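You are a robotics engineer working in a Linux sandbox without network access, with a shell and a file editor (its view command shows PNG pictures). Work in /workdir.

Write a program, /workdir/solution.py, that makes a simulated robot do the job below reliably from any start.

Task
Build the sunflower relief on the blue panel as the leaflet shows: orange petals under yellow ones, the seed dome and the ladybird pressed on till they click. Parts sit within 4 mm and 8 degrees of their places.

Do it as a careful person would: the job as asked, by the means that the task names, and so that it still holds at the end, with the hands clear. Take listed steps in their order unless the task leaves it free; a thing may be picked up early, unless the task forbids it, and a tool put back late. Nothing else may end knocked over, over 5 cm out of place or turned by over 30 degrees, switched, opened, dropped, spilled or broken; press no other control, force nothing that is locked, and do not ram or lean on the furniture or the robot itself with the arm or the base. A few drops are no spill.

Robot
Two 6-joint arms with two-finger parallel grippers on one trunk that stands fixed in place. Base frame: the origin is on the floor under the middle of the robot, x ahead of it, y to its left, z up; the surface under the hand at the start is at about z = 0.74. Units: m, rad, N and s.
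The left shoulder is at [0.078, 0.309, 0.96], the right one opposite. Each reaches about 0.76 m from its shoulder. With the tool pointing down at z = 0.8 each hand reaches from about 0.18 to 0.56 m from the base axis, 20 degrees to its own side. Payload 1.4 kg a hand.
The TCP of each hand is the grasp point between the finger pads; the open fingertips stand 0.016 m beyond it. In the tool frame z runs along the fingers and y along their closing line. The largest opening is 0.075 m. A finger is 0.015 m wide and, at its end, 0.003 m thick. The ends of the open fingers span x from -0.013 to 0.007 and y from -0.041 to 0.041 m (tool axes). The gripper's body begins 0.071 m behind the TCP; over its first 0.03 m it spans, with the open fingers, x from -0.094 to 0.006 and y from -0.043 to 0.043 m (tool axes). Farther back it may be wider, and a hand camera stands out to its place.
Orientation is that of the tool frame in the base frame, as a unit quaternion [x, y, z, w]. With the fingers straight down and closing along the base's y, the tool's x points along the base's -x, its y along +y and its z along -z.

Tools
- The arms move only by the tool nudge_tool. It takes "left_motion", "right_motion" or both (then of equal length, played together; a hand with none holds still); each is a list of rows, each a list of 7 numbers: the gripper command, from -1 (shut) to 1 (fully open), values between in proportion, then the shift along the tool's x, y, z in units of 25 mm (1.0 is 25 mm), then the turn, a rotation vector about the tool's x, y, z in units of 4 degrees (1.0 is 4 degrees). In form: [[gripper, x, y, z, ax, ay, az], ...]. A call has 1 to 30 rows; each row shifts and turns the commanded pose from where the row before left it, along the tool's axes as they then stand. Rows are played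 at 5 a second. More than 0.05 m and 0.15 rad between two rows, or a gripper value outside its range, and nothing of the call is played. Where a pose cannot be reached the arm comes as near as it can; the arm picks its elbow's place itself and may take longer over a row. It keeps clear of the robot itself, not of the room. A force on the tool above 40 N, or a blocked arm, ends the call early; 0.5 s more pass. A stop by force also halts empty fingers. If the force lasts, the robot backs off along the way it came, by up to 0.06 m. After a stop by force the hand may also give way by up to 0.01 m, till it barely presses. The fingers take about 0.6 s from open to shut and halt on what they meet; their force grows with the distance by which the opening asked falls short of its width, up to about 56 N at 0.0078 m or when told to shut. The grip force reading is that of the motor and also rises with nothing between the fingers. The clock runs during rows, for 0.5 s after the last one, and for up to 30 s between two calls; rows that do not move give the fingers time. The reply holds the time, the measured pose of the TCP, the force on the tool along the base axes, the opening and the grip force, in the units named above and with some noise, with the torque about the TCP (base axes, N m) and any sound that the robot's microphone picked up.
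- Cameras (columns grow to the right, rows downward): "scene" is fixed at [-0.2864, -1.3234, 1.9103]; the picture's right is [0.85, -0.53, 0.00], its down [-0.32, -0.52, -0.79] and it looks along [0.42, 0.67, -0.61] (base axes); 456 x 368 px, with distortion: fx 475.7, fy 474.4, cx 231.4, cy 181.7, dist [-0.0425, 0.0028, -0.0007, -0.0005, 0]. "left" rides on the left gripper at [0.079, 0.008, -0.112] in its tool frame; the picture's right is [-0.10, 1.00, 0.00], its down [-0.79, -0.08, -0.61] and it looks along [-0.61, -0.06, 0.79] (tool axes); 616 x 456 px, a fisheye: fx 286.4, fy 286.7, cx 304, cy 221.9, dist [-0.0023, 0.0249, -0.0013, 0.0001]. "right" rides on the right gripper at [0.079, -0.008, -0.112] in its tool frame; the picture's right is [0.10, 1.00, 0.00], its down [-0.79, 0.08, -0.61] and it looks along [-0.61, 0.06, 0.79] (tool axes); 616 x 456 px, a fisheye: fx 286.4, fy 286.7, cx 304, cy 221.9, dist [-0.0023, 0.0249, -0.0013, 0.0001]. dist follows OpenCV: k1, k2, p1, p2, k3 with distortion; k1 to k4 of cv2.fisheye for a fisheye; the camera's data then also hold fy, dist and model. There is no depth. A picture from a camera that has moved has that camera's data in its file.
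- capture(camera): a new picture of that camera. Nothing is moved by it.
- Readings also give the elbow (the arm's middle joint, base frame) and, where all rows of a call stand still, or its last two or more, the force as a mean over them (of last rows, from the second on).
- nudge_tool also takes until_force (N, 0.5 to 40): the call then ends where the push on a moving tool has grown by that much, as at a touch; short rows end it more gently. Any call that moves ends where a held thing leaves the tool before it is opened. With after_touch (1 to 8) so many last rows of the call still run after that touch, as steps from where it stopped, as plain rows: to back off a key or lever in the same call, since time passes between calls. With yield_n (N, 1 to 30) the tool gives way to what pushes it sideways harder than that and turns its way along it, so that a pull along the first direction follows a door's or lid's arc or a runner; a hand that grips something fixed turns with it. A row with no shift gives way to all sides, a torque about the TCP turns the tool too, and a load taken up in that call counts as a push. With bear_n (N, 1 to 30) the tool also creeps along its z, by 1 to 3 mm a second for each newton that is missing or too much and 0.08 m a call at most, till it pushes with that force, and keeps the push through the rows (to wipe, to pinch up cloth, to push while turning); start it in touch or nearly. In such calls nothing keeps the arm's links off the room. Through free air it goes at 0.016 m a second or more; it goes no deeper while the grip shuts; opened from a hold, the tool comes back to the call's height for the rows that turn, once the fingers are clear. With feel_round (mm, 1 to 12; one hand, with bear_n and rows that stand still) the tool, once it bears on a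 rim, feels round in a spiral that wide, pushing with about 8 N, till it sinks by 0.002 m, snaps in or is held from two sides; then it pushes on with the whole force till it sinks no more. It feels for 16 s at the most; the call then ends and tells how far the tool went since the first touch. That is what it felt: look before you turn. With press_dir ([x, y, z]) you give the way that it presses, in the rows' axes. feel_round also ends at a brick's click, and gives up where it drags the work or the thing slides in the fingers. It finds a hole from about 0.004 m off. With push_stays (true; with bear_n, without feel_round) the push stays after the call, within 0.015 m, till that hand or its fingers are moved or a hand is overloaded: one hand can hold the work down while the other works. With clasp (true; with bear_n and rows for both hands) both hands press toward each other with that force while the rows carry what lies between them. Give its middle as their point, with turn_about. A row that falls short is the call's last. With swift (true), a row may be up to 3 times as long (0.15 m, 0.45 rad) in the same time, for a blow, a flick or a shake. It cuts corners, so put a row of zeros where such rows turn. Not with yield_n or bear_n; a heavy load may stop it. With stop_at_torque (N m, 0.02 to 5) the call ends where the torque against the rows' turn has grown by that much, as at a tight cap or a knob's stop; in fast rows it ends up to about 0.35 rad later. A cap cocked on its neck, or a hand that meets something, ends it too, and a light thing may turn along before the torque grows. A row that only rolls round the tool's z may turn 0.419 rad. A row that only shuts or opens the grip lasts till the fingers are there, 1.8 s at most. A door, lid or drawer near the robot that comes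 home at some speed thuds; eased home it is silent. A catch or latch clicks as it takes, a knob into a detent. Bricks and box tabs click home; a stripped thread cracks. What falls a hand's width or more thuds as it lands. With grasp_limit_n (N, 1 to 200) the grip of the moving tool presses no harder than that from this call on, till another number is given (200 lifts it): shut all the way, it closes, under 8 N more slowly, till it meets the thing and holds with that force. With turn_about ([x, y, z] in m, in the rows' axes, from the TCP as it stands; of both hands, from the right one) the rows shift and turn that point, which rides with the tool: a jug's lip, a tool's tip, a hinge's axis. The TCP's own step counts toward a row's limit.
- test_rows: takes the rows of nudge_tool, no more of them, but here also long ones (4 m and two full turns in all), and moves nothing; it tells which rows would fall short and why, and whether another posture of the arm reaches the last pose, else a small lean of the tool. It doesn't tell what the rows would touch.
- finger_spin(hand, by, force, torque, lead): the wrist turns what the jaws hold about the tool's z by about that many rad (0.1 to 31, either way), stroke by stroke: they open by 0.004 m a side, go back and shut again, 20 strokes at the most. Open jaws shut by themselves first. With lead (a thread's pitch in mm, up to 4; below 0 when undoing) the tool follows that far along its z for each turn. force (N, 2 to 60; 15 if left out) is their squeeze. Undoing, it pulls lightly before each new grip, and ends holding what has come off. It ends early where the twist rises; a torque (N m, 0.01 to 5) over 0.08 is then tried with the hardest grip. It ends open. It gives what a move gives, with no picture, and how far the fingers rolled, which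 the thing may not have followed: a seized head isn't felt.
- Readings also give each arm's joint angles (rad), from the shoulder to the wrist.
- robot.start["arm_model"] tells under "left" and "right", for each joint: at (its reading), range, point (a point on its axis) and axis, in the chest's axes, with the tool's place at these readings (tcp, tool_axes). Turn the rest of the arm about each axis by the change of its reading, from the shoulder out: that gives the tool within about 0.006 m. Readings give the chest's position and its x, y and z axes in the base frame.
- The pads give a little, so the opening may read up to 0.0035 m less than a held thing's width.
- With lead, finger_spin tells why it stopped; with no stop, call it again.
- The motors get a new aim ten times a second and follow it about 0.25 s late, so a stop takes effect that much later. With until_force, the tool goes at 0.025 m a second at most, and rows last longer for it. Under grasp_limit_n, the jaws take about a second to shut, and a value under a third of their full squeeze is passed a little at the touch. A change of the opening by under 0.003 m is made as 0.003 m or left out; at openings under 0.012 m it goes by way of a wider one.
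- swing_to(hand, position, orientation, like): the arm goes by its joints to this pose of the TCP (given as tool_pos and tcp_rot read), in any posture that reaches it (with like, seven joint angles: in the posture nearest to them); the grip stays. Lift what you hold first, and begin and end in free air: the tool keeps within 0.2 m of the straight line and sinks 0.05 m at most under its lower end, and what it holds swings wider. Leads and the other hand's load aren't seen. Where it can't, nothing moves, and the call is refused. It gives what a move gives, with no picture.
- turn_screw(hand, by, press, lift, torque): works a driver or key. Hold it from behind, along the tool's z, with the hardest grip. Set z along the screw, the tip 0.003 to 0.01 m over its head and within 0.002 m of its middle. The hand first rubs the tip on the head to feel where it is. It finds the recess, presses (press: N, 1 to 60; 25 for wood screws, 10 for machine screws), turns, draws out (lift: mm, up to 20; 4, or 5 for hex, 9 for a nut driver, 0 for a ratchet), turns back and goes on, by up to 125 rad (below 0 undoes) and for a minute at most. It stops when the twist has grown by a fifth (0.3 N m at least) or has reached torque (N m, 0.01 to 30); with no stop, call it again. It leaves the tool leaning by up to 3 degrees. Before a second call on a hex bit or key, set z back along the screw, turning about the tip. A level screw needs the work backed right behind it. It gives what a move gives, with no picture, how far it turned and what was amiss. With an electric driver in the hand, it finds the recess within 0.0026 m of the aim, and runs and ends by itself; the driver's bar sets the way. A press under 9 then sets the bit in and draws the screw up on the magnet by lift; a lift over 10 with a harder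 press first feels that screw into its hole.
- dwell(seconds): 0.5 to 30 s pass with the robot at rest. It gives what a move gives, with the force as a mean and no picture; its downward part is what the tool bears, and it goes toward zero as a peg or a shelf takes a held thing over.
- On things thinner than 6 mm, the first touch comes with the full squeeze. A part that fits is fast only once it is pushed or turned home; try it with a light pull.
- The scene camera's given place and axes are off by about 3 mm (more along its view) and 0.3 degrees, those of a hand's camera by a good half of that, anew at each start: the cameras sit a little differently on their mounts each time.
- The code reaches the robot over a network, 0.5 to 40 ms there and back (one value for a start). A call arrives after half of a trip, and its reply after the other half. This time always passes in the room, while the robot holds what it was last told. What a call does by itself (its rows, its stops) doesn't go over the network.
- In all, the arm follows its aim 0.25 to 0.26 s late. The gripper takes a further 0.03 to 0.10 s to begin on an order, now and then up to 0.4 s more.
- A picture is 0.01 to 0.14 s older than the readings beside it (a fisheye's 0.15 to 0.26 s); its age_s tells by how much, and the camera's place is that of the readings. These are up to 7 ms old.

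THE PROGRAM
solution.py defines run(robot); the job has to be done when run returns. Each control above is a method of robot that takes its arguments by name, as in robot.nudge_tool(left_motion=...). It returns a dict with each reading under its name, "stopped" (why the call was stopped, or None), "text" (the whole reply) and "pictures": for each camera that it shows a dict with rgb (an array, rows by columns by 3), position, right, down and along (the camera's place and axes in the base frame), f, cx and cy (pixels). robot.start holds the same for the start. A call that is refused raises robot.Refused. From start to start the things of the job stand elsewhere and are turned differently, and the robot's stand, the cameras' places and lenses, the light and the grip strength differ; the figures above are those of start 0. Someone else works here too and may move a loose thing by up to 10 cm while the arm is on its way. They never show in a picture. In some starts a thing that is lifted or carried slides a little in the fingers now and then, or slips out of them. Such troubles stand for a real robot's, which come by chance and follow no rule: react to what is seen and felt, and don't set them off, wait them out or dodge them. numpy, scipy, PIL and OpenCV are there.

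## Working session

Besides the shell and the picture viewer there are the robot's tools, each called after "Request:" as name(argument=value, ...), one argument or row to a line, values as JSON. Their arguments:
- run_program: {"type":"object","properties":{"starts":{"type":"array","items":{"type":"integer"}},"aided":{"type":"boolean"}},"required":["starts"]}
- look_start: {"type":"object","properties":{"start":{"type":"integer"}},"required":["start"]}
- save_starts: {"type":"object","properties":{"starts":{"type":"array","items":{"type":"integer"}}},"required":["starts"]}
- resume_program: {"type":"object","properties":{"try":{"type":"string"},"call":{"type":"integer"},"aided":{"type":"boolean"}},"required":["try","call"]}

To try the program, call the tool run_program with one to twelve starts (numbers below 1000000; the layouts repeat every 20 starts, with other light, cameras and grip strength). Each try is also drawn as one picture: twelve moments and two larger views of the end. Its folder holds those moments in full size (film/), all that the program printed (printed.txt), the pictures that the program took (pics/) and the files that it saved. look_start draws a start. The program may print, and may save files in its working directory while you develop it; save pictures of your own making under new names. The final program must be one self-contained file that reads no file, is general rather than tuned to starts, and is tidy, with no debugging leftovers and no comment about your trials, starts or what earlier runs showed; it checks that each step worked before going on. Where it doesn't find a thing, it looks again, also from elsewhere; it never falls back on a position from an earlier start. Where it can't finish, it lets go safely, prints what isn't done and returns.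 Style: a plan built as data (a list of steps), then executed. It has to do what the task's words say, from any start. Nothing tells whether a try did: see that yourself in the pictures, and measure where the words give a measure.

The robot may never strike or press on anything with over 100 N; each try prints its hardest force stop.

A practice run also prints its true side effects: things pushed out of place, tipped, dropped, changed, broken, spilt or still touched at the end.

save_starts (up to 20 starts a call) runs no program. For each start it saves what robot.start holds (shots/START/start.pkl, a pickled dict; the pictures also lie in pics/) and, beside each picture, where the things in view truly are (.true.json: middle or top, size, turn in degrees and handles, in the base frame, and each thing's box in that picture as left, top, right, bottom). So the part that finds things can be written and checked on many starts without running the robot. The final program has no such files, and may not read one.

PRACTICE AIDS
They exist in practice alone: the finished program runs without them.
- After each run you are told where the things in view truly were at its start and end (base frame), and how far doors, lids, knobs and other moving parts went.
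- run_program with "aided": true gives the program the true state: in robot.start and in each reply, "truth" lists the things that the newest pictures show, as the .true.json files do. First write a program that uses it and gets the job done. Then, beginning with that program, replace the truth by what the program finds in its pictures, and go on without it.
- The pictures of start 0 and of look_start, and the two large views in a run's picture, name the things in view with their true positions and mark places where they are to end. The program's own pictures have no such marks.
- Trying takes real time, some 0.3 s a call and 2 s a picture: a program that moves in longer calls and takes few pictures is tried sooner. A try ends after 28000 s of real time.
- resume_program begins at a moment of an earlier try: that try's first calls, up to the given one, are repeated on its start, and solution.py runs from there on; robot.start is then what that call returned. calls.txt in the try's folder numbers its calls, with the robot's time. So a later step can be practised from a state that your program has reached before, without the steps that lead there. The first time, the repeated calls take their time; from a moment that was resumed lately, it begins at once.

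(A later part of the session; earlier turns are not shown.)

```bash
cd /workdir; ls; wc -l src/*.py exp/*.py dev/*.py; cat src/a_geom.py src/b_models.py
```

```text
build.py
dev
exp
kin.py
mont.py
pics
runs
shots
solution.py
src
start0
tab.py
up.py
v
    81 src/a_geom.py
   190 src/b_models.py
   218 src/c_vision.py
   131 src/d_arm.py
   160 src/e_world.py
    25 exp/e1.py
    36 dev/armcal.py
    55 dev/base0.py
    25 dev/cal1.py
    18 dev/cal2.py
    38 dev/cal3.py
    18 dev/cal4.py
    65 dev/cal5.py
    43 dev/ds.py
   145 dev/g1.py
   780 dev/lib.py
    15 dev/ov.py
    20 dev/parts1.py
    80 dev/shape.py
    38 dev/small.py
    14 dev/t1.py
    31 dev/t10.py
    24 dev/t11.py
    13 dev/t12.py
    17 dev/t2.py
    31 dev/t3.py
    17 dev/t4.py
    11 dev/t5.py
    13 dev/t6.py
    11 dev/t7.py
    15 dev/t8.py
    13 dev/t9.py
    40 dev/vis0.py
  2431 total
"""Builds the sunflower relief with two arms, guided by the hand cameras.

Lengths are in mm, poses are 4x4 matrices in the base frame. Every thing has a model made of convex
solids; its pose is found by laying the model's outline on the edges in a picture.
"""
from functools import lru_cache
from itertools import product

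import cv2
import numpy as np
from scipy.spatial import ConvexHull
from scipy.spatial.transform import Rotation

DEG = np.pi / 180


# ---------------------------------------------------------------- geometry

def frame(rot=np.eye(3), pos=(0, 0, 0)):
    pose = np.eye(4)
    pose[:3, :3], pose[:3, 3] = rot, pos
    return pose


def turn(vector):
    return cv2.Rodrigues(np.array(vector, float))[0]


def inv(pose):
    return frame(pose[:3, :3].T, -pose[:3, :3].T @ pose[:3, 3])


def apply(pose, points):
    return np.asarray(points) @ pose[:3, :3].T + pose[:3, 3]


def flat(x=0.0, y=0.0, z=0.0, yaw=0.0):
    """A level pose; yaw in degrees."""
    return frame(turn([0, 0, yaw * DEG]), [x, y, z])


def twist(six):
    return frame(turn(six[3:]), six[:3])


def untwist(pose):
    return np.r_[pose[:3, 3], Rotation.from_matrix(pose[:3, :3]).as_rotvec()]


def adjoint(pose):
    """Carries a twist from the pose's own frame into the frame that it is given in."""
    rot = pose[:3, :3]
    return np.block([[rot, np.cross(pose[:3, 3], rot.T).T], [np.zeros((3, 3)), rot]])


def yaw_of(pose):
    return np.arctan2(pose[1, 0] - pose[0, 1], pose[0, 0] + pose[1, 1]) / DEG


def tilt_of(pose):
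    return np.arccos(np.clip(pose[2, 2], -1, 1)) / DEG


def raised(pose, height):
    return flat(z=height) @ pose


def apart(a, b):
    """Distance between two poses as seen from above."""
    return np.linalg.norm(a[:2, 3] - b[:2, 3])


def unit(vector):
    return vector / (np.linalg.norm(vector, axis=-1, keepdims=True) + 1e-12)


def spread(x, y, z, about_x, about_y, about_z):
    """Standard deviations of a pose along and about its own axes, from mm and degrees."""
    return np.array([x, y, z, about_x * DEG, about_y * DEG, about_z * DEG])


# ---------------------------------------------------------------- models

COLOURS = np.array([(70, 66, 60), (130, 180, 215), (185, 145, 80), (225, 115, 30), (235, 190, 25),
                    (72, 140, 30), (135, 82, 28), (48, 26, 18), (200, 25, 20), (20, 21, 23)], float)
GREY, BLUE, WOOD, ORANGE, YELLOW, GREEN, TAN, BROWN, RED, BLACK = range(10)


class Solid:
    """A convex body of one colour. One that isn't traced only hides what lies behind it."""

    def __init__(self, points, colour, traced=True):
        hull = ConvexHull(points)
        self.points, self.colour, self.traced = hull.points[hull.vertices], colour, traced
        self.planes = np.unique(hull.equations.round(4), axis=0)

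    def hit(self, eye, rays):
        """The distance at which each ray enters."""
        slope = rays @ self.planes[:, :3].T + 1e-12
        distance = -(self.planes[:, :3] @ eye + self.planes[:, 3]) / slope
        enter, leave = np.where(slope < 0, distance, 0).max(1), np.where(slope > 0, distance, np.inf).min(1)
        return np.where(enter < leave, enter, np.inf)

    def rim(self, eye):
        """The corners that make up the silhouette, in order."""
        to = unit(self.points - eye)
        axis = unit(to.max(0) + to.min(0))
        first = unit(np.cross(axis, [0.3, 0.9, 0.1]))
        picture = 1e3 * to @ np.c_[first, np.cross(axis, first)] / np.maximum(to @ axis, 1e-3)[:, None]
        return self.points[cv2.convexHull(picture.astype(np.float32), returnPoints=False)[:, 0]]


class Model:
    def __init__(self, solids, lines=()):
        self.solids, self.lines = solids, lines
        self.centres = np.array([(solid.points.min(0) + solid.points.max(0)) / 2 for solid in solids])
        self.radii = np.array([np.linalg.norm(np.ptp(solid.points, axis=0)) / 2 for solid in solids])

    def outline(self, eye, step):
        """Points on the silhouettes and printed lines, a step (rad) apart, their directions and which are printed."""
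        loops = [(solid.rim(eye), False) for solid in self.solids if solid.traced]
        points, ways, printed = [], [], []
        for loop, is_printed in loops + [(line, True) for line in self.lines]:
            sides = np.roll(loop, -1, 0) - loop
            angles = np.linalg.norm(unit(loop + sides - eye) - unit(loop - eye), axis=1) + 1e-9
            ends = np.cumsum(angles)
            marks = np.arange(step / 2, ends[-1], step * (2 if is_printed or ends[-1] > 2 else 1))
            i = np.searchsorted(ends, marks)
            points.append(loop[i] + (1 - (ends[i] - marks) / angles[i])[:, None] * sides[i])
            ways.append(unit(sides[i]))
            printed.append(np.full(len(i), is_printed))
        return np.vstack(points), np.vstack(ways), np.concatenate(printed)


def level(xy, z):
    return np.c_[xy, np.full(len(xy), z)]


def stack(*layers):
    return np.vstack([level(xy, z) for xy, z in layers])


def rect(length, width):
    return np.array([[1, 1], [-1, 1], [-1, -1], [1, -1]]) * [length / 2, width / 2]


def circle(diameter, corners=20):
    angles = np.arange(corners) * 2 * np.pi / corners
    return np.c_[np.cos(angles), np.sin(angles)] * diameter / 2


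def mirrored(half):
    half = np.array(half, float)
    return np.vstack([half * [1, -1], half[half[:, 1] > 0][::-1]])


def lathe(*layers):
    return stack(*[(circle(diameter), z) for diameter, z in layers])


def tab(height):
    return stack((rect(10, 3), 0), (rect(10, 3), height - 1), (rect(9.4, 1.6), height))


def pin(diameter, height, chamfer):
    return lathe((diameter, 0), (diameter, height - 1.85), (diameter - 2 * chamfer, height))


# The panel's frame: the middle of its face, x toward the flower.
TABLE_Z, PANEL_THICKNESS = 740.0, 12.0
FLOWER = flat(50.2, 0)
PETAL_TAB = flat(23, 0)
LEAF_TABS = (flat(-124.04, 25.72, 0, 80.06), flat(-111.45, -25.37, 0, -75.83))
STEM_PINS = (flat(-132.5, 2.17), flat(-33.36, -2.1))
LADYBIRD_PIN = flat(-47.9, -75.06)
PRINTED_PETAL = ((13.04, 4.18), (39.6, 13.36), (52, 15.4), (64, 14.55), (76.07, 10.56), (86.64, 5.28), (93.83, 0))
PRINTED_LEAF = ((-11.94, 5.13), (-5.87, 13.26), (5.08, 19.68), (19.07, 21.13), (32.9, 17.7), (47.2, 10.53), (62, 0))


def panel_model():
    face = rect(310, 220)
    rib = stack((rect(34, 5.9), 0), (rect(34, 5.9), 9.1)) + [45, 0, 0]
    wood = [apply(FLOWER, pin(10.1, 34.5, 1.2)), apply(LADYBIRD_PIN, pin(6.1, 6.85, 0.55))]
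    wood += [apply(at, tab(8)) for at in LEAF_TABS] + [apply(at, pin(4.1, 7.2, 0.5)) for at in STEM_PINS]
    lines = [apply(at, level(mirrored(PRINTED_LEAF), 0)) for at in LEAF_TABS]
    for angle in range(0, 360, 60):
        upper, lower = FLOWER @ flat(yaw=angle), FLOWER @ flat(yaw=angle + 30)
        wood += [apply(upper, rib), apply(upper @ PETAL_TAB, tab(17)), apply(lower @ PETAL_TAB, tab(8))]
        lines.append(apply(lower, level(mirrored(PRINTED_PETAL), 0)))
    t = np.linspace(0, 1, 17)
    middle = np.c_[-149.28 + 132.39 * t, 2.93 * np.sin(2 * np.pi * t)]
    lines.append(level(np.vstack([middle - [0, 6.37], middle[::-1] + [0, 6.37]]), 0))
    slab = [Solid(stack((face, 0), (face, -0.05)), BLUE),
            Solid(stack((face, -0.05), (face, -PANEL_THICKNESS)), WOOD, traced=False)]
    return Model(slab + [Solid(points, WOOD) for points in wood], lines)


def plate(half, bevel):
    """A flat part from half of its outline, with its upper and lower edges broken."""
    rim = mirrored(half)
    before, after = (unit(d)[:, ::-1] * [-1, 1] for d in (rim - np.roll(rim, 1, 0), np.roll(rim, -1, 0) - rim))
    inner = rim + bevel * (before + after) / (1 + (before * after).sum(1))[:, None]
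    return stack((inner, 0), (rim, 1), (rim, 7.6), (inner, 8.35))


def stem_pieces():
    t = np.linspace(0, 1, 13)
    middle, side = np.c_[131.2 * (t - 0.5), 2.9 * np.sin(2 * np.pi * t)], [0, 6.2]
    quads = [np.array([a - side, b - side, b + side, a + side]) for a, b in zip(middle, middle[1:])]
    return [stack((quad, 0), (quad, 8.2)) for quad in quads]


def finger_pieces(width):
    """Both fingers in the tool's frame, at this opening."""
    tip, knee, heel, root = (level([(6.5, inner), (back, inner), (back, outer), (6.5, outer)], z)
                             for z, back, inner, outer in ((16, -6, 0, 2.76), (-10.5, -30.5, 0.6, 7.47),
                                                           (-48.4, -57.4, 3.7, 23.2), (-70, -75, 3.7, 23.4)))
    return [(np.vstack(layers) + [0, width / 2, 0]) * [1, side, 1]
            for side in (1, -1) for layers in ((tip, knee), (knee, heel, root))]


@lru_cache(None)
def hand_model(width):
    body = stack((rect(102, 134) - [43, 0], -67), (rect(102, 134) - [43, 0], -170))
    return Model([Solid(points, BLACK) for points in finger_pieces(width)] + [Solid(body, BLACK, traced=False)])


class Kind:
    """A kind of thing: its model (lying on its base at z = 0), its hues (degrees) and least saturation,
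    and the turn (degrees) that leaves it looking the same, 0 if it is round."""

    def __init__(self, name, model, hues, saturation, symmetry, slot=None, values=(0.6, 99)):
        self.name, self.model, self.hues, self.saturation, self.symmetry = name, model, hues, saturation, symmetry
        self.slot, self.values = slot, values
        self.points = np.vstack([solid.points for solid in model.solids])
        self.radius = np.linalg.norm(self.points[:, :2], axis=1).max()
        self.height = self.points[:, 2].max()

    def footprint(self, yaw, size, grid):
        """The thing from above, on a square of so many cells from its middle to its edge."""
        mask = np.zeros((2 * size + 1, 2 * size + 1), np.uint8)
        for solid in self.model.solids:
            cells = apply(flat(yaw=yaw), solid.points)[:, :2] / grid + size
            cv2.fillConvexPoly(mask, cv2.convexHull((cells * 16).round().astype(np.int32)), 1, shift=4)
        return mask


def coloured(colour, *pieces):
    return Model([Solid(points, colour) for points in pieces])


PETAL_SHAPE = plate(((-40, 4.24), (-27, 8.74), (-14, 13.18), (-7, 14.69), (0, 15.41), (7, 15), (14, 13.55),
                     (21, 11.12), (28, 8.01), (35, 4.11), (40.06, 0)), 0.75)
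LEAF_SHAPE = plate(((-36.5, 4.56), (-34, 8.68), (-30, 13.21), (-25, 16.95), (-19, 19.54), (-12, 20.7), (-5, 20.85),
                    (2, 19.53), (10, 16.81), (20, 11.78), (29, 5.94), (36.67, 0)), 1.0)
RING_SHAPE = stack((circle(57.2, 32), 0), (circle(57.2, 32), 7.5), (circle(55, 32), 8.15))
DOME_SHAPE = lathe((33.6, 0), (34, 8.3), (30.6, 11.95), (23.8, 14.25), (11.9, 16.5))
LADYBIRD_SHAPE = lathe((0.94, 0), (1, 5.7), (0.9, 9.7), (0.7, 12.6), (0.35, 14.7)) * [25.1, 21.9, 1]

PANEL = Kind('panel', panel_model(), (180, 240), 0.15, 360)
STEM = Kind('stem', coloured(GREEN, *stem_pieces()), (65, 125), 0.2, 180)
LEAF = Kind('leaf', coloured(GREEN, LEAF_SHAPE), (60, 125), 0.25, 360, slot=-24.56)
ORANGE_PETAL = Kind('orange petal', coloured(ORANGE, PETAL_SHAPE), (8, 36), 0.4, 360, slot=-30.0)
YELLOW_PETAL = Kind('yellow petal', coloured(YELLOW, PETAL_SHAPE), (38, 64), 0.4, 360, slot=-30.0)
RING = Kind('seed ring', coloured(TAN, RING_SHAPE), (12, 52), 0.4, 0)
DOME = Kind('seed dome', coloured(BROWN, DOME_SHAPE), (-25, 40), 0.27, 0, values=(0, 1.4))
LADYBIRD = Kind('ladybird', coloured(RED, LADYBIRD_SHAPE), (-20, 14), 0.5, 360)
SLAB = Model(PANEL.model.solids[:2])
PARTS = (STEM, LEAF, ORANGE_PETAL, YELLOW_PETAL, RING, DOME, LADYBIRD)
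```

```bash
cd /workdir; cat src/c_vision.py
```

```text
# ---------------------------------------------------------------- vision

def sample(image, uv, how=cv2.INTER_LINEAR):
    return cv2.remap(image, uv.astype(np.float32), None, how, borderMode=cv2.BORDER_CONSTANT)


def tint(rgb):
    """Colour shares and, weakly, brightness: a shadow changes this little."""
    total = np.maximum(rgb, 0).sum(-1, keepdims=True) + 12
    return np.concatenate([(rgb + 4) / total, 0.09 * np.log(total)], -1)


TINTS = tint(COLOURS)


class View:
    """A picture of a hand camera and the camera's pose."""

    def __init__(self, picture, gain=1.0):
        self.rgb = (picture['rgb'] * gain).astype(np.float32)
        self.focal = np.array([picture['f'], picture['fy']])
        self.centre = np.array([picture['cx'], picture['cy']])
        self.dist = picture['dist']
        axes = Rotation.from_matrix(np.c_[picture['right'], picture['down'], picture['along']])
        self.cam = frame(axes.as_matrix(), np.array(picture['position']) * 1e3)
        rows, cols = np.indices(self.rgb.shape[:2])
        self.free = (np.hypot(cols - self.centre[0], rows - self.centre[1]) < 1.1 * self.focal[0]).astype(np.float32)
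        self.free[:3] = self.free[-3:] = self.free[:, :3] = self.free[:, -3:] = 0

    def bend(self, angle):
        return np.polyval([*self.dist[3::-1], 1], angle * angle)

    def project(self, points):
        p = apply(inv(self.cam), points)
        radius = np.hypot(p[..., 0], p[..., 1]) + 1e-9
        angle = np.minimum(np.arctan2(radius, p[..., 2]), 1.8)
        return p[..., :2] * (angle * self.bend(angle) / radius)[..., None] * self.focal + self.centre

    def rays(self, uv):
        xy = (uv - self.centre) / self.focal
        angle = radius = np.linalg.norm(xy, axis=-1) + 1e-9
        for _ in range(4):
            angle = radius / self.bend(np.minimum(angle, 1.8))
        local = np.concatenate([xy * (np.sin(angle) / radius)[..., None], np.cos(angle)[..., None]], -1)
        return local @ self.cam[:3, :3].T

    def cast(self, scene, rays):
        """Distance and colour of what each ray meets first; the table where it meets nothing."""
        depth, colour = np.full(len(rays), np.inf), np.full(len(rays), GREY)
        for model, pose in scene:
            eye, local = apply(inv(pose), self.cam[:3, 3]), rays @ pose[:3, :3]
            to = model.centres - eye
            passing = (to ** 2).sum(1) - (local @ to.T) ** 2 < model.radii ** 2
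            for i in np.flatnonzero(passing.any(0)):
                solid, near = model.solids[i], np.flatnonzero(passing[:, i])
                distance = solid.hit(eye, local[near])
                colour[near[distance < depth[near]]] = solid.colour
                depth[near] = np.minimum(depth[near], distance)
        return depth, colour

    def colour_edges(self, uv, normal, before, after, reach):
        """Offsets along the normals to where one colour gives way to another, and which were found."""
        steps = np.arange(-reach - 3.5, reach + 3.51, 0.5)
        at = uv[:, None] + steps[:, None] * normal[:, None]
        rgb, free = sample(self.rgb, at, cv2.INTER_CUBIC), sample(self.free, at, cv2.INTER_NEAREST)
        change = TINTS[before] - TINTS[after]
        share = np.einsum('ntc,nc->nt', tint(rgb) - TINTS[after][:, None], change / (change ** 2).sum(1)[:, None])
        share = share.clip(-0.25, 1.25)
        score = (share[:, 3:-11] + share[:, 5:-9] - share[:, 9:-5] - share[:, 11:-3]) / 2
        score *= free[:, 3:-11] * free[:, 11:-3]
        rows, best = np.arange(len(uv)), (score * (1 - 0.3 * (steps[7:-7] / reach) ** 2)).argmax(1)
        window = rgb[rows[:, None], best[:, None] + np.arange(15)]
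        first, second = window[:, 1:4].mean(1), window[:, 11:14].mean(1)
        scatter = 50 ** 2 * np.eye(3) + sum(0.16 * side[:, :, None] * side[:, None] for side in (first, second))
        profile = (window @ np.linalg.solve(scatter, (first - second)[..., None]))[..., 0]
        slope = profile[:, :-2] - profile[:, 2:]
        place, sharp = peak(slope[:, :-2] + 2 * slope[:, 1:-1] + slope[:, 2:])
        found = sharp & (score[rows, best] > 0.3) & (np.linalg.norm(first - second, axis=1) > 8)
        return steps[best] + 0.5 * (place + 2), found

    def dark_lines(self, uv, normal, reach):
        """Offsets along the normals to a thin printed line, and which were found."""
        steps = np.arange(-reach - 2.5, reach + 2.51, 0.5)
        at = uv[:, None] + steps[:, None] * normal[:, None]
        tangent = (normal[:, ::-1] * [-1, 1])[:, None]
        light = sum(sample(self.rgb, at + s * tangent, cv2.INTER_CUBIC)[..., 1:].sum(-1) for s in (-1, 0, 1))
        light = np.log(light.clip(0) + 20)
        light = (light[:, :-2] + 2 * light[:, 1:-1] + light[:, 2:]) / 4
        dip = np.minimum(light[:, :-8], light[:, 8:]) - light[:, 4:-4]
        place, sharp = peak(((light[:, :-8] + light[:, 8:]) / 2 - light[:, 4:-4]) * (dip > -0.02))
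        clear = sample(self.free, at, cv2.INTER_NEAREST).min(1) > 0
        return steps[5] + 0.5 * place, sharp & clear & (dip[np.arange(len(uv)), place.round().astype(int)] > 0.02)

    def edges(self, model, pose, others, reach):
        """Points of the model's visible outline, their normals and how far off the picture has them."""
        points, ways, printed = model.outline(apply(inv(pose), self.cam[:3, 3]), 2.5 / self.focal[0])
        placed = apply(pose, points)
        uv = self.project(placed)
        normal = unit(self.project(apply(pose, points + 0.05 * ways)) - uv)[:, ::-1] * [1, -1]
        probes = uv[:, None] + np.array([-2.5, -0.3, 0.3, 2.5])[:, None] * normal[:, None]
        depth, colour = self.cast([(model, pose), *others], self.rays(probes).reshape(-1, 3))
        depth, colour = depth.reshape(-1, 4), colour.reshape(-1, 4)
        distance = np.linalg.norm(placed - self.cam[:3, 3], axis=1)
        seen = (depth[:, 1:3].min(1) > distance - 8) & (depth[:, 1:3].max(1) > distance - 1)
        seen &= (colour[:, 0] == colour[:, 1]) & (colour[:, 2] == colour[:, 3])
        seen &= sample(self.free, probes, cv2.INTER_NEAREST).min(1) > 0
        seen &= np.where(printed, (colour == BLUE).all(1), colour[:, 1] != colour[:, 2])
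        offset, found = np.zeros(len(uv)), np.zeros(len(uv), bool)
        lines, steps = seen & printed, seen & ~printed
        if lines.any():
            offset[lines], found[lines] = self.dark_lines(uv[lines], normal[lines], reach)
        if steps.any():
            offset[steps], found[steps] = self.colour_edges(uv[steps], normal[steps], *colour[steps, 1:3].T, reach)
        return points[seen], normal[seen], offset[seen], found[seen], colour[seen, 1:3]

    def fit(self, model, guess, others, sigma, reaches, start=None):
        """The pose near the guess (sigma: how near) at which the model's outline lies on the picture's edges."""
        pose, prior = guess if start is None else start, np.diag(sigma ** -2.0)
        for reach in reaches:
            points, normal, offset, found, _ = self.edges(model, pose, others, reach)
            if found.sum() < max(8, 0.3 * len(found)):
                return Fit(pose, prior, 0.0, 0)
            points, normal, offset = points[found], normal[found], offset[found]
            uv = self.project(apply(pose, points))
            shift = np.stack([((self.project(apply(pose, points + 0.01 * axis)) - uv) * normal).sum(1) / 0.01
                              for axis in np.eye(3)], 1)
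            slope, rest, gone = np.c_[shift, np.cross(points, shift)], offset, untwist(inv(guess) @ pose)
            for scale in (reach / 2, reach / 4, max(0.3, reach / 8)):
                weight = 1 / (scale ** 2 + rest ** 2) / 3
                info = slope.T @ (slope * weight[:, None])
                step = np.linalg.solve(info + prior, slope.T @ (weight * offset) - prior @ gone)
                rest = offset - slope @ step
            pose = pose @ twist(step)
        good = int((abs(rest) < 1.0).sum())
        return Fit(pose, info, good / len(found), good)

    def colours_at(self, points, scene):
        """The picture's colours at these points, and whether nothing of the scene stands before them."""
        uv, to = self.project(points), points - self.cam[:3, 3]
        distance = np.linalg.norm(to, axis=-1)
        depth = self.cast(scene, unit(to).reshape(-1, 3))[0].reshape(distance.shape)
        return sample(self.rgb, uv), (sample(self.free, uv, cv2.INTER_NEAREST) > 0) & (depth > distance - 3)

    def slot_depth(self, kind, pose, others):
        """How much darker the part is where its slot belongs than beside it; None if that place is hidden."""
        x, y = np.meshgrid(np.linspace(-3, 3, 5), np.linspace(-3.5, 3.5, 15))
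        rgb, clear = self.colours_at(apply(pose, np.stack([x + kind.slot, y, 0 * x + 8.3], -1)), others)
        light = np.log(rgb.sum(-1).mean(1) + 10)
        dips = np.minimum(light[:-8], light[8:]) - light[4:-4]
        return dips.max() if clear.all() else None

    def guesses(self, kind, plan):
        """Level poses at which the kind's footprint covers a patch of its colour in the plan view."""
        hue = (plan.hue - kind.hues[0]) % 360 < kind.hues[1] - kind.hues[0]
        bright = (plan.value > kind.values[0]) & (plan.value < kind.values[1])
        own = (hue & bright & (plan.saturation > kind.saturation) & plan.clear).astype(np.uint8)
        own = cv2.morphologyEx(own, cv2.MORPH_CLOSE, np.ones((3, 3), np.uint8))
        size = int(kind.radius / plan.grid) + 6
        votes = np.pad(np.where(own > 0, 1.0, -1.0 * plan.clear), 2 * size).astype(np.float32)
        area = kind.footprint(0, size, plan.grid).sum()
        yaws = np.arange(0, max(kind.symmetry, 1), min(300 / kind.radius, 30))
        for x, y, w, h, cells in cv2.connectedComponentsWithStats(own)[2][1:]:
            if not 0.35 * area < cells < min(7 * area, 3 * area + 2500):
                continue
            patch = votes[y:y + h + 4 * size, x:x + w + 4 * size]
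            scores = np.stack([cv2.matchTemplate(patch, stencil(kind, yaw, size, plan.grid), cv2.TM_CCORR)
                               for yaw in yaws])
            for _ in range(max(1, int(cells / area + 0.3))):
                turned, row, col = np.unravel_index(scores.argmax(), scores.shape)
                shown = abs(patch[row:, col:][:2 * size + 1, :2 * size + 1] * stencil(kind, yaws[turned], size, plan.grid))
                if scores[turned, row, col] < max(0.3, 0.5 * shown.sum()):
                    break
                yield flat(*(plan.corner + plan.grid * np.array([x + col - size, y + row - size])), 0, yaws[turned])
                near = np.hypot(*(np.indices(scores.shape[1:]) - np.array([row, col])[:, None, None]))
                scores[:, near < np.sqrt(area) / 2] = 0


class PlanView:
    """A picture laid out on a level plane, as hue, saturation and brightness against the table's."""

    def __init__(self, view, scene, height, grid):
        self.grid, self.corner = grid, view.cam[:2, 3] - 450
        x, y = np.meshgrid(*(np.arange(0, 900, grid) + start for start in self.corner))
        points = np.stack([x, y, np.full(x.shape, height)], -1)
        to = points - view.cam[:3, 3]
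        rgb = sample(view.rgb, view.project(points))
        clear = view.colours_at(points[::2, ::2], scene)[1].astype(np.uint8)
        clear = cv2.erode(cv2.resize(clear, x.shape[::-1], interpolation=cv2.INTER_NEAREST), np.ones((3, 3), np.uint8))
        self.clear = (clear > 0) & (unit(to)[..., 2] < -0.33)
        hsv = cv2.cvtColor(cv2.GaussianBlur(rgb, (3, 3), 0) + 2, cv2.COLOR_RGB2HSV)
        self.hue, self.saturation = hsv[..., 0], hsv[..., 1]
        self.table = rgb[self.clear & (self.saturation < 0.3) & (hsv[..., 2] > 35) & (hsv[..., 2] < 130)]
        self.value = hsv[..., 2] / (np.median(self.table.max(1)) if len(self.table) else 70)


@lru_cache(None)
def stencil(kind, yaw, size, grid):
    """Weights that ask for the kind's colour on its footprint and for another one around it."""
    inside = kind.footprint(yaw, size, grid)
    around = cv2.dilate(inside, np.ones((9, 9), np.uint8)) - cv2.dilate(inside, np.ones((3, 3), np.uint8))
    return (0.6 * inside / inside.sum() - 0.4 * around / around.sum()).astype(np.float32)


class Fit:
    """A fitted pose, its information matrix, and the share and number of outline points that bear it out."""

    def __init__(self, pose, info, support, count):
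        self.pose, self.info, self.support, self.count = pose, info, support, count


def peak(rows):
    """Place of each row's maximum to a fraction of a step, and whether it is a true peak."""
    index, best = np.arange(len(rows)), rows[:, 1:-1].argmax(1) + 1
    left, middle, right = (rows[index, best + d] for d in (-1, 0, 1))
    fraction = 0.5 * (left - right) / np.minimum(left - 2 * middle + right, -1e-9)
    return best + fraction.clip(-1, 1), (middle >= left) & (middle >= right)
```

```bash
cd /workdir; cat src/d_arm.py src/e_world.py; cat exp/e1.py build.py
```

```text
# ---------------------------------------------------------------- arms

# Joints, the same for both arms: heading, shoulder, elbow, wrist pitch, wrist lean and roll.
UPPER_ARM, FOREARM, FOREARM_KINK = 264.0, np.hypot(245, 60), np.arctan2(60, 245)
SHOULDER_OUT, WRIST_DROP, WRIST_TO_TCP = 20.0, 74.0, np.array([44, 0, 166.3])
LOWEST = np.array([-2.5, -1.53, 0.1, -1.53, -1.53, -2.05])
HIGHEST = np.array([2.5, 2.05, 2.8, 1.53, 1.53, 2.05])
DOWN = np.diag([-1.0, 1.0, -1.0])
FULL_OPENING, FINGERTIP = 75.0, 16.0


def attitude(heading, pitch, lean, roll):
    return turn([0, 0, heading]) @ turn([0, -pitch, 0]) @ turn([lean, 0, 0]) @ DOWN @ turn([0, 0, roll])


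class Arm:
    """One arm. Its methods take and give true poses: the readings, put right by its calibration."""

    def __init__(self, robot, side):
        self.robot, self.side = robot, side
        self.root = np.array([60.0, 300.0 if side == 'left' else -300.0, 960.0])
        self.errors = np.zeros(7)  # of the six joint readings and of the height
        self.gain = np.ones(3, np.float32)  # of the camera's colours
        self.take(robot.start)
        self.aim, self.opening = self.read, FULL_OPENING
        self.lens = self.lens_as_read = inv(self.read) @ View(robot.start['pictures'][side]).cam

    def take(self, reply):
        value = lambda name: reply[f'{self.side}_{name}']
        self.read = frame(Rotation.from_quat(value('tcp_rot')).as_matrix(), np.array(value('tool_pos')) * 1e3)
        self.width = value('width') * 1e3
        self.force = np.array(reply.get(f'{self.side}_mean force', value('ft_force')))
        self.reply = reply

    def links(self, joints):
        """The places of the elbow and the wrist, and the tool's pose."""
        heading, shoulder, elbow, wrist, lean, roll = joints
        pitch = np.pi - shoulder - elbow - FOREARM_KINK - wrist
        way = lambda slope: np.array([np.sin(slope) * np.cos(heading), np.sin(slope) * np.sin(heading), np.cos(slope)])
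        middle = self.root + SHOULDER_OUT * way(np.pi / 2) + UPPER_ARM * way(shoulder)
        end = middle + FOREARM * way(shoulder + elbow)
        rot = attitude(heading, pitch, lean, roll)
        return middle, end, frame(rot, end + WRIST_DROP * way(np.pi - pitch) + rot @ WRIST_TO_TCP)

    def joints(self, pose):
        """The joints that give this pose; the elbow's angle is negative where the arm is too short."""
        wrist = pose[:3, 3] - pose[:3, :3] @ WRIST_TO_TCP - self.root
        heading = np.arctan2(wrist[1], wrist[0])
        along = turn([0, 0, -heading]) @ pose[:3, 2]
        lean, pitch = np.arcsin(along[1]), np.arctan2(along[0], -along[2])
        out = np.hypot(*wrist[:2]) - WRIST_DROP * np.sin(pitch) - SHOULDER_OUT
        up = wrist[2] + WRIST_DROP * np.cos(pitch)
        cosine = (out ** 2 + up ** 2 - UPPER_ARM ** 2 - FOREARM ** 2) / (2 * UPPER_ARM * FOREARM)
        elbow = np.arccos(max(cosine, -1)) if cosine < 1 else 1 - cosine
        shoulder = np.arctan2(out, up) - np.arctan2(FOREARM * np.sin(elbow), UPPER_ARM + FOREARM * np.cos(elbow))
        x = attitude(heading, pitch, lean, 0).T @ pose[:3, 0]
        return np.array([heading, shoulder, elbow, np.pi - pitch - shoulder - elbow - FOREARM_KINK, lean,
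                         np.arctan2(x[1], x[0])])

    def truly(self, read, errors=None):
        errors = self.errors if errors is None else errors
        return raised(self.links(self.joints(read) + errors[:6])[2], errors[6])

    def readings(self, pose):
        """What the joints read when the tool truly has this pose."""
        return self.joints(raised(pose, -self.errors[6])) - self.errors[:6]

    def room(self, pose):
        """How far (rad) the joints stay from their limits at this pose."""
        joints = self.readings(pose)
        return min((joints - LOWEST).min(), (HIGHEST - joints).min())

    @property
    def pose(self):
        return self.truly(self.read)

    def posture(self, heading, radius, height, pitch=0.0, lean=0.0, roll=0.0):
        """The tool's pose from its place around the arm's root and its attitude in degrees."""
        place = [*(self.root[:2] + radius * np.array([np.cos(heading * DEG), np.sin(heading * DEG)])), height]
        return frame(attitude(*np.radians([heading, pitch, lean, roll])), place)

    def row(self, aim):
        step, self.aim = untwist(inv(self.aim) @ aim), aim
        return [2 * self.opening / FULL_OPENING - 1, *(step[:3] / 25).tolist(), *(step[3:] / DEG / 4).tolist()]

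    def rows(self, joints, stride):
        """Rows along a joint move, which is bent to change its height evenly."""
        start, end = self.aim, self.links(joints)[2]
        first = self.joints(start)
        length = np.linalg.norm(end[:3, 3] - start[:3, 3])
        count = int(max(1.2 * length / stride, np.linalg.norm(joints - first) / 0.1) + 1)
        rows = []
        for share in np.arange(1, count + 1) / count:
            aim = self.links(first + share * (joints - first))[2]
            aim[2, 3] = start[2, 3] + share * (end[2, 3] - start[2, 3])
            if length < 150:
                aim[:3, 3] = start[:3, 3] + share * (end[:3, 3] - start[:3, 3])
            rows.append(self.row(aim))
        return rows

    def play(self, rows, rest=2, **options):
        """Plays the rows and lets the arm come to rest. False if something stopped it."""
        rows = rows + [self.row(self.aim)] * rest
        for first in range(0, len(rows), 30):
            self.take(self.robot.nudge_tool(**{f'{self.side}_motion': rows[first:first + 30]}, **options))
            if self.reply['stopped']:
                self.aim = self.read
                return False
        return True

    def move(self, *poses, stride=30.0, **options):
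        """Through these poses, at so many mm a row."""
        return self.play([row for pose in poses for row in self.rows(self.readings(pose), stride)], **options)

    def set_opening(self, opening, **options):
        self.opening = float(np.clip(opening, 0, FULL_OPENING))
        return self.play([], rest=3, **options)

    def look(self):
        view = View(self.robot.capture(camera=self.side)['pictures'][self.side])
        view.rgb *= self.gain
        view.arm, view.read, view.width = self, view.cam @ inv(self.lens_as_read), round(self.width * 4) / 4
        return self.register(view)

    def register(self, view):
        """Gives a view the camera's pose and the hand as the calibration now has them."""
        view.tool = self.truly(view.read)
        view.cam, view.hand = view.tool @ self.lens, (hand_model(view.width), view.tool)
        return view


# ---------------------------------------------------------------- what lies where

class Thing:
    def __init__(self, kind, pose):
        self.kind, self.pose = kind, pose

    @property
    def body(self):
        return self.kind.model, self.pose


def levelled(pose, height):
    return flat(pose[0, 3], pose[1, 3], height, yaw_of(pose))


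class Bench:
    """The panel and the parts as last seen, and the calibration of the arms that comes from seeing them."""

    def __init__(self, arms):
        self.arms, self.panel, self.loose, self.built = arms, None, [], []
        self.sightings = []

    def scene(self, view, but=None):
        things = [self.panel, *self.built, *self.loose]
        return [view.hand] + [thing.body for thing in things if thing is not None and thing is not but]

    def search_panel(self, view):
        """Looks for the panel anywhere in the view."""
        best = None
        for guess in view.guesses(PANEL, PlanView(view, [view.hand], TABLE_Z + PANEL_THICKNESS, 4.0)):
            guess = raised(guess, TABLE_Z + PANEL_THICKNESS)
            rough = view.fit(SLAB, guess, [view.hand], spread(30, 30, 20, 5, 5, 8), (30, 20, 12, 7, 4)).pose
            for way in (rough, rough @ flat(yaw=180)):
                fit = self.track_panel(view, way)
                if fit and (best is None or fit.count > best.count):
                    best = fit
        return best

    def track_panel(self, view, guess, reaches=(7, 4, 2, 2)):
        moved = guess @ inv(self.panel.pose) if self.panel else np.eye(4)
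        others = self.scene(view, self.panel)
        others = [(model, moved @ pose if any(model is part.kind.model and pose is part.pose for part in self.built)
                   else pose) for model, pose in others]
        fit = view.fit(PANEL.model, guess, others, spread(5, 5, 4, 1, 1, 1), reaches)
        return fit if fit.support > 0.6 and fit.count > 100 else None

    def check_part(self, view, kind, guess, others):
        """The fit of such a part near the guess, the right way round, if the picture bears it out."""
        fits = []
        for way in (guess, guess @ flat(yaw=180)) if kind.slot else (guess,):
            fit = view.fit(kind.model, way, others, spread(6, 6, 2, 0.7, 0.7, 15), (7, 4, 2, 2))
            if fit.support > 0.65 and fit.count > 12:
                fit.slot = kind.slot and view.slot_depth(kind, fit.pose, others)
                fits.append(fit)
        return max(fits, key=lambda fit: fit.support + (0.1 if fit.slot is None else fit.slot), default=None)

    def search_parts(self, view, kinds):
        """Every loose part of these kinds that the view shows clearly."""
        others = [view.hand] + [thing.body for thing in (self.panel, *self.built)]
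        plan = PlanView(view, others, TABLE_Z + 5, 2.0)
        fits = [(kind, self.check_part(view, kind, raised(guess, TABLE_Z), others))
                for kind in kinds for guess in view.guesses(kind, plan)]
        return [(kind, fit) for kind, fit in fits if fit]

    def note(self, view, thing, fit):
        self.sightings.append((view, thing, inv(view.cam) @ fit.pose, fit.info))

    def calibrate(self):
        """Solves for the arms' errors and the things' places so that all sightings agree."""
        things = list(dict.fromkeys(thing for _, thing, _, _ in self.sightings))
        prior = np.r_[np.tile([0.015] * 3 + [0.04] * 3 + [3.0], 2) ** -2.0, np.full(3 * len(things), 1e-6)]
        for _ in range(4):
            normal = np.diag(prior)
            pull = -prior * np.r_[self.arms[0].errors, self.arms[1].errors, np.zeros(3 * len(things))]
            for view, thing, seen, info in self.sightings:
                arm = view.arm
                arm.register(view)
                lever = adjoint(inv(thing.pose) @ view.tool)
                slope = np.zeros((6, len(prior)))
                for k, nudge in enumerate(np.eye(7) * 1e-4):
                    moved = inv(view.tool) @ arm.truly(view.read, arm.errors + nudge)
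                    slope[:, 7 * self.arms.index(arm) + k] = -lever @ untwist(moved) / 1e-4
                slope[[0, 1, 5], 14 + 3 * things.index(thing) + np.arange(3)] = 1
                play = lever * spread(0.8, 0.8, 0.8, 0.2, 0.2, 0.2)
                weight = np.linalg.inv(np.linalg.inv(info + 1e-3 * np.eye(6)) + play @ play.T)
                miss = untwist(inv(thing.pose) @ view.cam @ seen)
                weight /= 1 + miss @ weight @ miss / 20
                normal += slope.T @ weight @ slope
                pull += slope.T @ weight @ miss
            step = np.linalg.solve(normal, pull)
            for arm, change in zip(self.arms, step[:14].reshape(2, 7)):
                arm.errors = arm.errors + change
            for thing, (x, y, yaw) in zip(things, step[14:].reshape(-1, 3)):
                thing.pose = thing.pose @ flat(x, y, 0, yaw / DEG)

    def calibrate_lens(self, arm, views):
        """Finds the camera's place on the hand from the fingers' outlines."""
        for reaches in ((12, 8, 5, 3), (3, 2)):
            info, pull = np.eye(3) / 25, np.zeros(3)
            for view in map(arm.register, views):
                fit = view.fit(*view.hand, self.scene(view)[1:], spread(4, 4, 4, 0.05, 0.05, 0.05), reaches)
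                if fit.support > 0.5:
                    info += fit.info[:3, :3]
                    pull += fit.info[:3, :3] @ (inv(view.tool) @ fit.pose)[:3, 3]
            arm.lens = frame(pos=-np.linalg.solve(info, pull)) @ arm.lens

    def balance(self, arm, views):
        """Takes the colour cast out of this arm's pictures, by the table's grey."""
        table = np.vstack([PlanView(view, [view.hand], TABLE_Z, 6.0).table for view in views])
        gain = COLOURS[GREY] / np.median(table, 0)
        arm.gain = np.clip(gain / gain.mean(), 0.85, 1.15).astype(np.float32)
        for view in views:
            view.rgb *= arm.gain

    def study(self, views):
        """Finds the panel and the parts in the first views and calibrates the arms on them."""
        for arm in self.arms:
            self.balance(arm, [view for view in views if view.arm is arm])
            self.calibrate_lens(arm, [view for view in views if view.arm is arm])
        waiting = views
        for _ in range(2):
            missed = []
            for view in waiting:
                view.arm.register(view)
                fit = (self.panel and self.track_panel(view, self.panel.pose, (12, 7, 4, 2, 2))) or self.search_panel(view)
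                if fit:
                    self.panel = self.panel or Thing(PANEL, levelled(fit.pose, TABLE_Z + PANEL_THICKNESS))
                    self.note(view, self.panel, fit)
                    self.calibrate()
                else:
                    missed.append(view)
            waiting = missed
        if not self.panel:
            return
        for arm in self.arms:
            self.calibrate_lens(arm, [view for view in views if view.arm is arm])
        self.calibrate()
        for view in views:
            for kind, fit in self.search_parts(view.arm.register(view), PARTS):
                self.note(view, self.update(kind, fit), fit)
        self.calibrate()

    def update(self, kind, fit):
        """Enters a part that was seen, in place of what was known to lie there."""
        for thing in self.loose:
            if thing.kind is kind and apart(thing.pose, fit.pose) < 15:
                return thing
        self.loose.append(Thing(kind, levelled(fit.pose, TABLE_Z)))
        return self.loose[-1]


SURVEY = {
    'right': ((-30, 280, 890, 0, 8, -10), (-25, 440, 890, 15, -8, -25), (5, 430, 900, 15, 0, 30),
              (5, 290, 860, -5, -8, -10), (35, 340, 890, 5, 8, 40), (35, 460, 900, 20, 8, 30)),
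    'left': ((-10, 480, 980, 22, 0, -10), (-30, 500, 970, 22, -8, -10), (-50, 450, 940, 12, 8, -40),
             (-45, 330, 940, 0, -8, -30), (-25, 380, 960, 8, 8, 20), (-5, 290, 980, 5, 0, 10)),
}
PARKED = {'right': (-35, 270, 900), 'left': (5, 260, 980, 5)}


import pickle,time
class Rec:
    def __init__(s,robot): s.r=robot; s.start=robot.start; s.log=[]; s.Refused=robot.Refused
    def __getattr__(s,n):
        def f(**k):
            r=getattr(s.r,n)(**k); s.log.append((n,k,r)); return r
        return f
    def save(s): pickle.dump((s.start,s.log),open('log.pkl','wb'))
def run(robot):
    np.set_printoptions(precision=2,suppress=True,linewidth=170)
    robot=Rec(robot)
    R,L=arms=[Arm(robot,s) for s in ('right','left')]; B=Bench(arms); views=[]
    for arm in arms:
        for p in SURVEY[arm.side]:
            arm.move(arm.posture(*p)); views.append(arm.look())
        arm.move(arm.posture(*PARKED[arm.side]))
    robot.save(); t=time.time()
    B.study(views); print('study',time.time()-t,len(B.loose),[np.r_[a.errors[:6]/DEG,a.errors[6]] for a in arms])
    rng=np.random.default_rng(0)
    M=B.panel.pose@FLOWER@flat(-40,0,60); M[:3,:3]=attitude(0,.1,0,.3)
    R.move(raised(M,60),M); R.look(); q0=R.joints(R.aim); q=q0.copy()
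    for i in range(45):
        q=q0+.6*(q-q0)+rng.normal(size=6)*[.005,.007,.007,.008,.008,.015]*(rng.random(6)<.7)
        R.play(R.rows(q,30)); robot.log.append(('aim',q,R.read)); R.look()
    robot.save()
import sys,glob
# build.py [experiment file]: src/*.py joined -> dev/lib.py ; with a tail -> solution.py
lib=''.join(open(f).read() for f in sorted(glob.glob('/workdir/src/[a-y]_*.py')))
open('/workdir/dev/lib.py','w').write(lib)
if len(sys.argv)>1: open('/workdir/solution.py','w').write(lib+''.join(open(f).read() for f in sys.argv[1:]))
```

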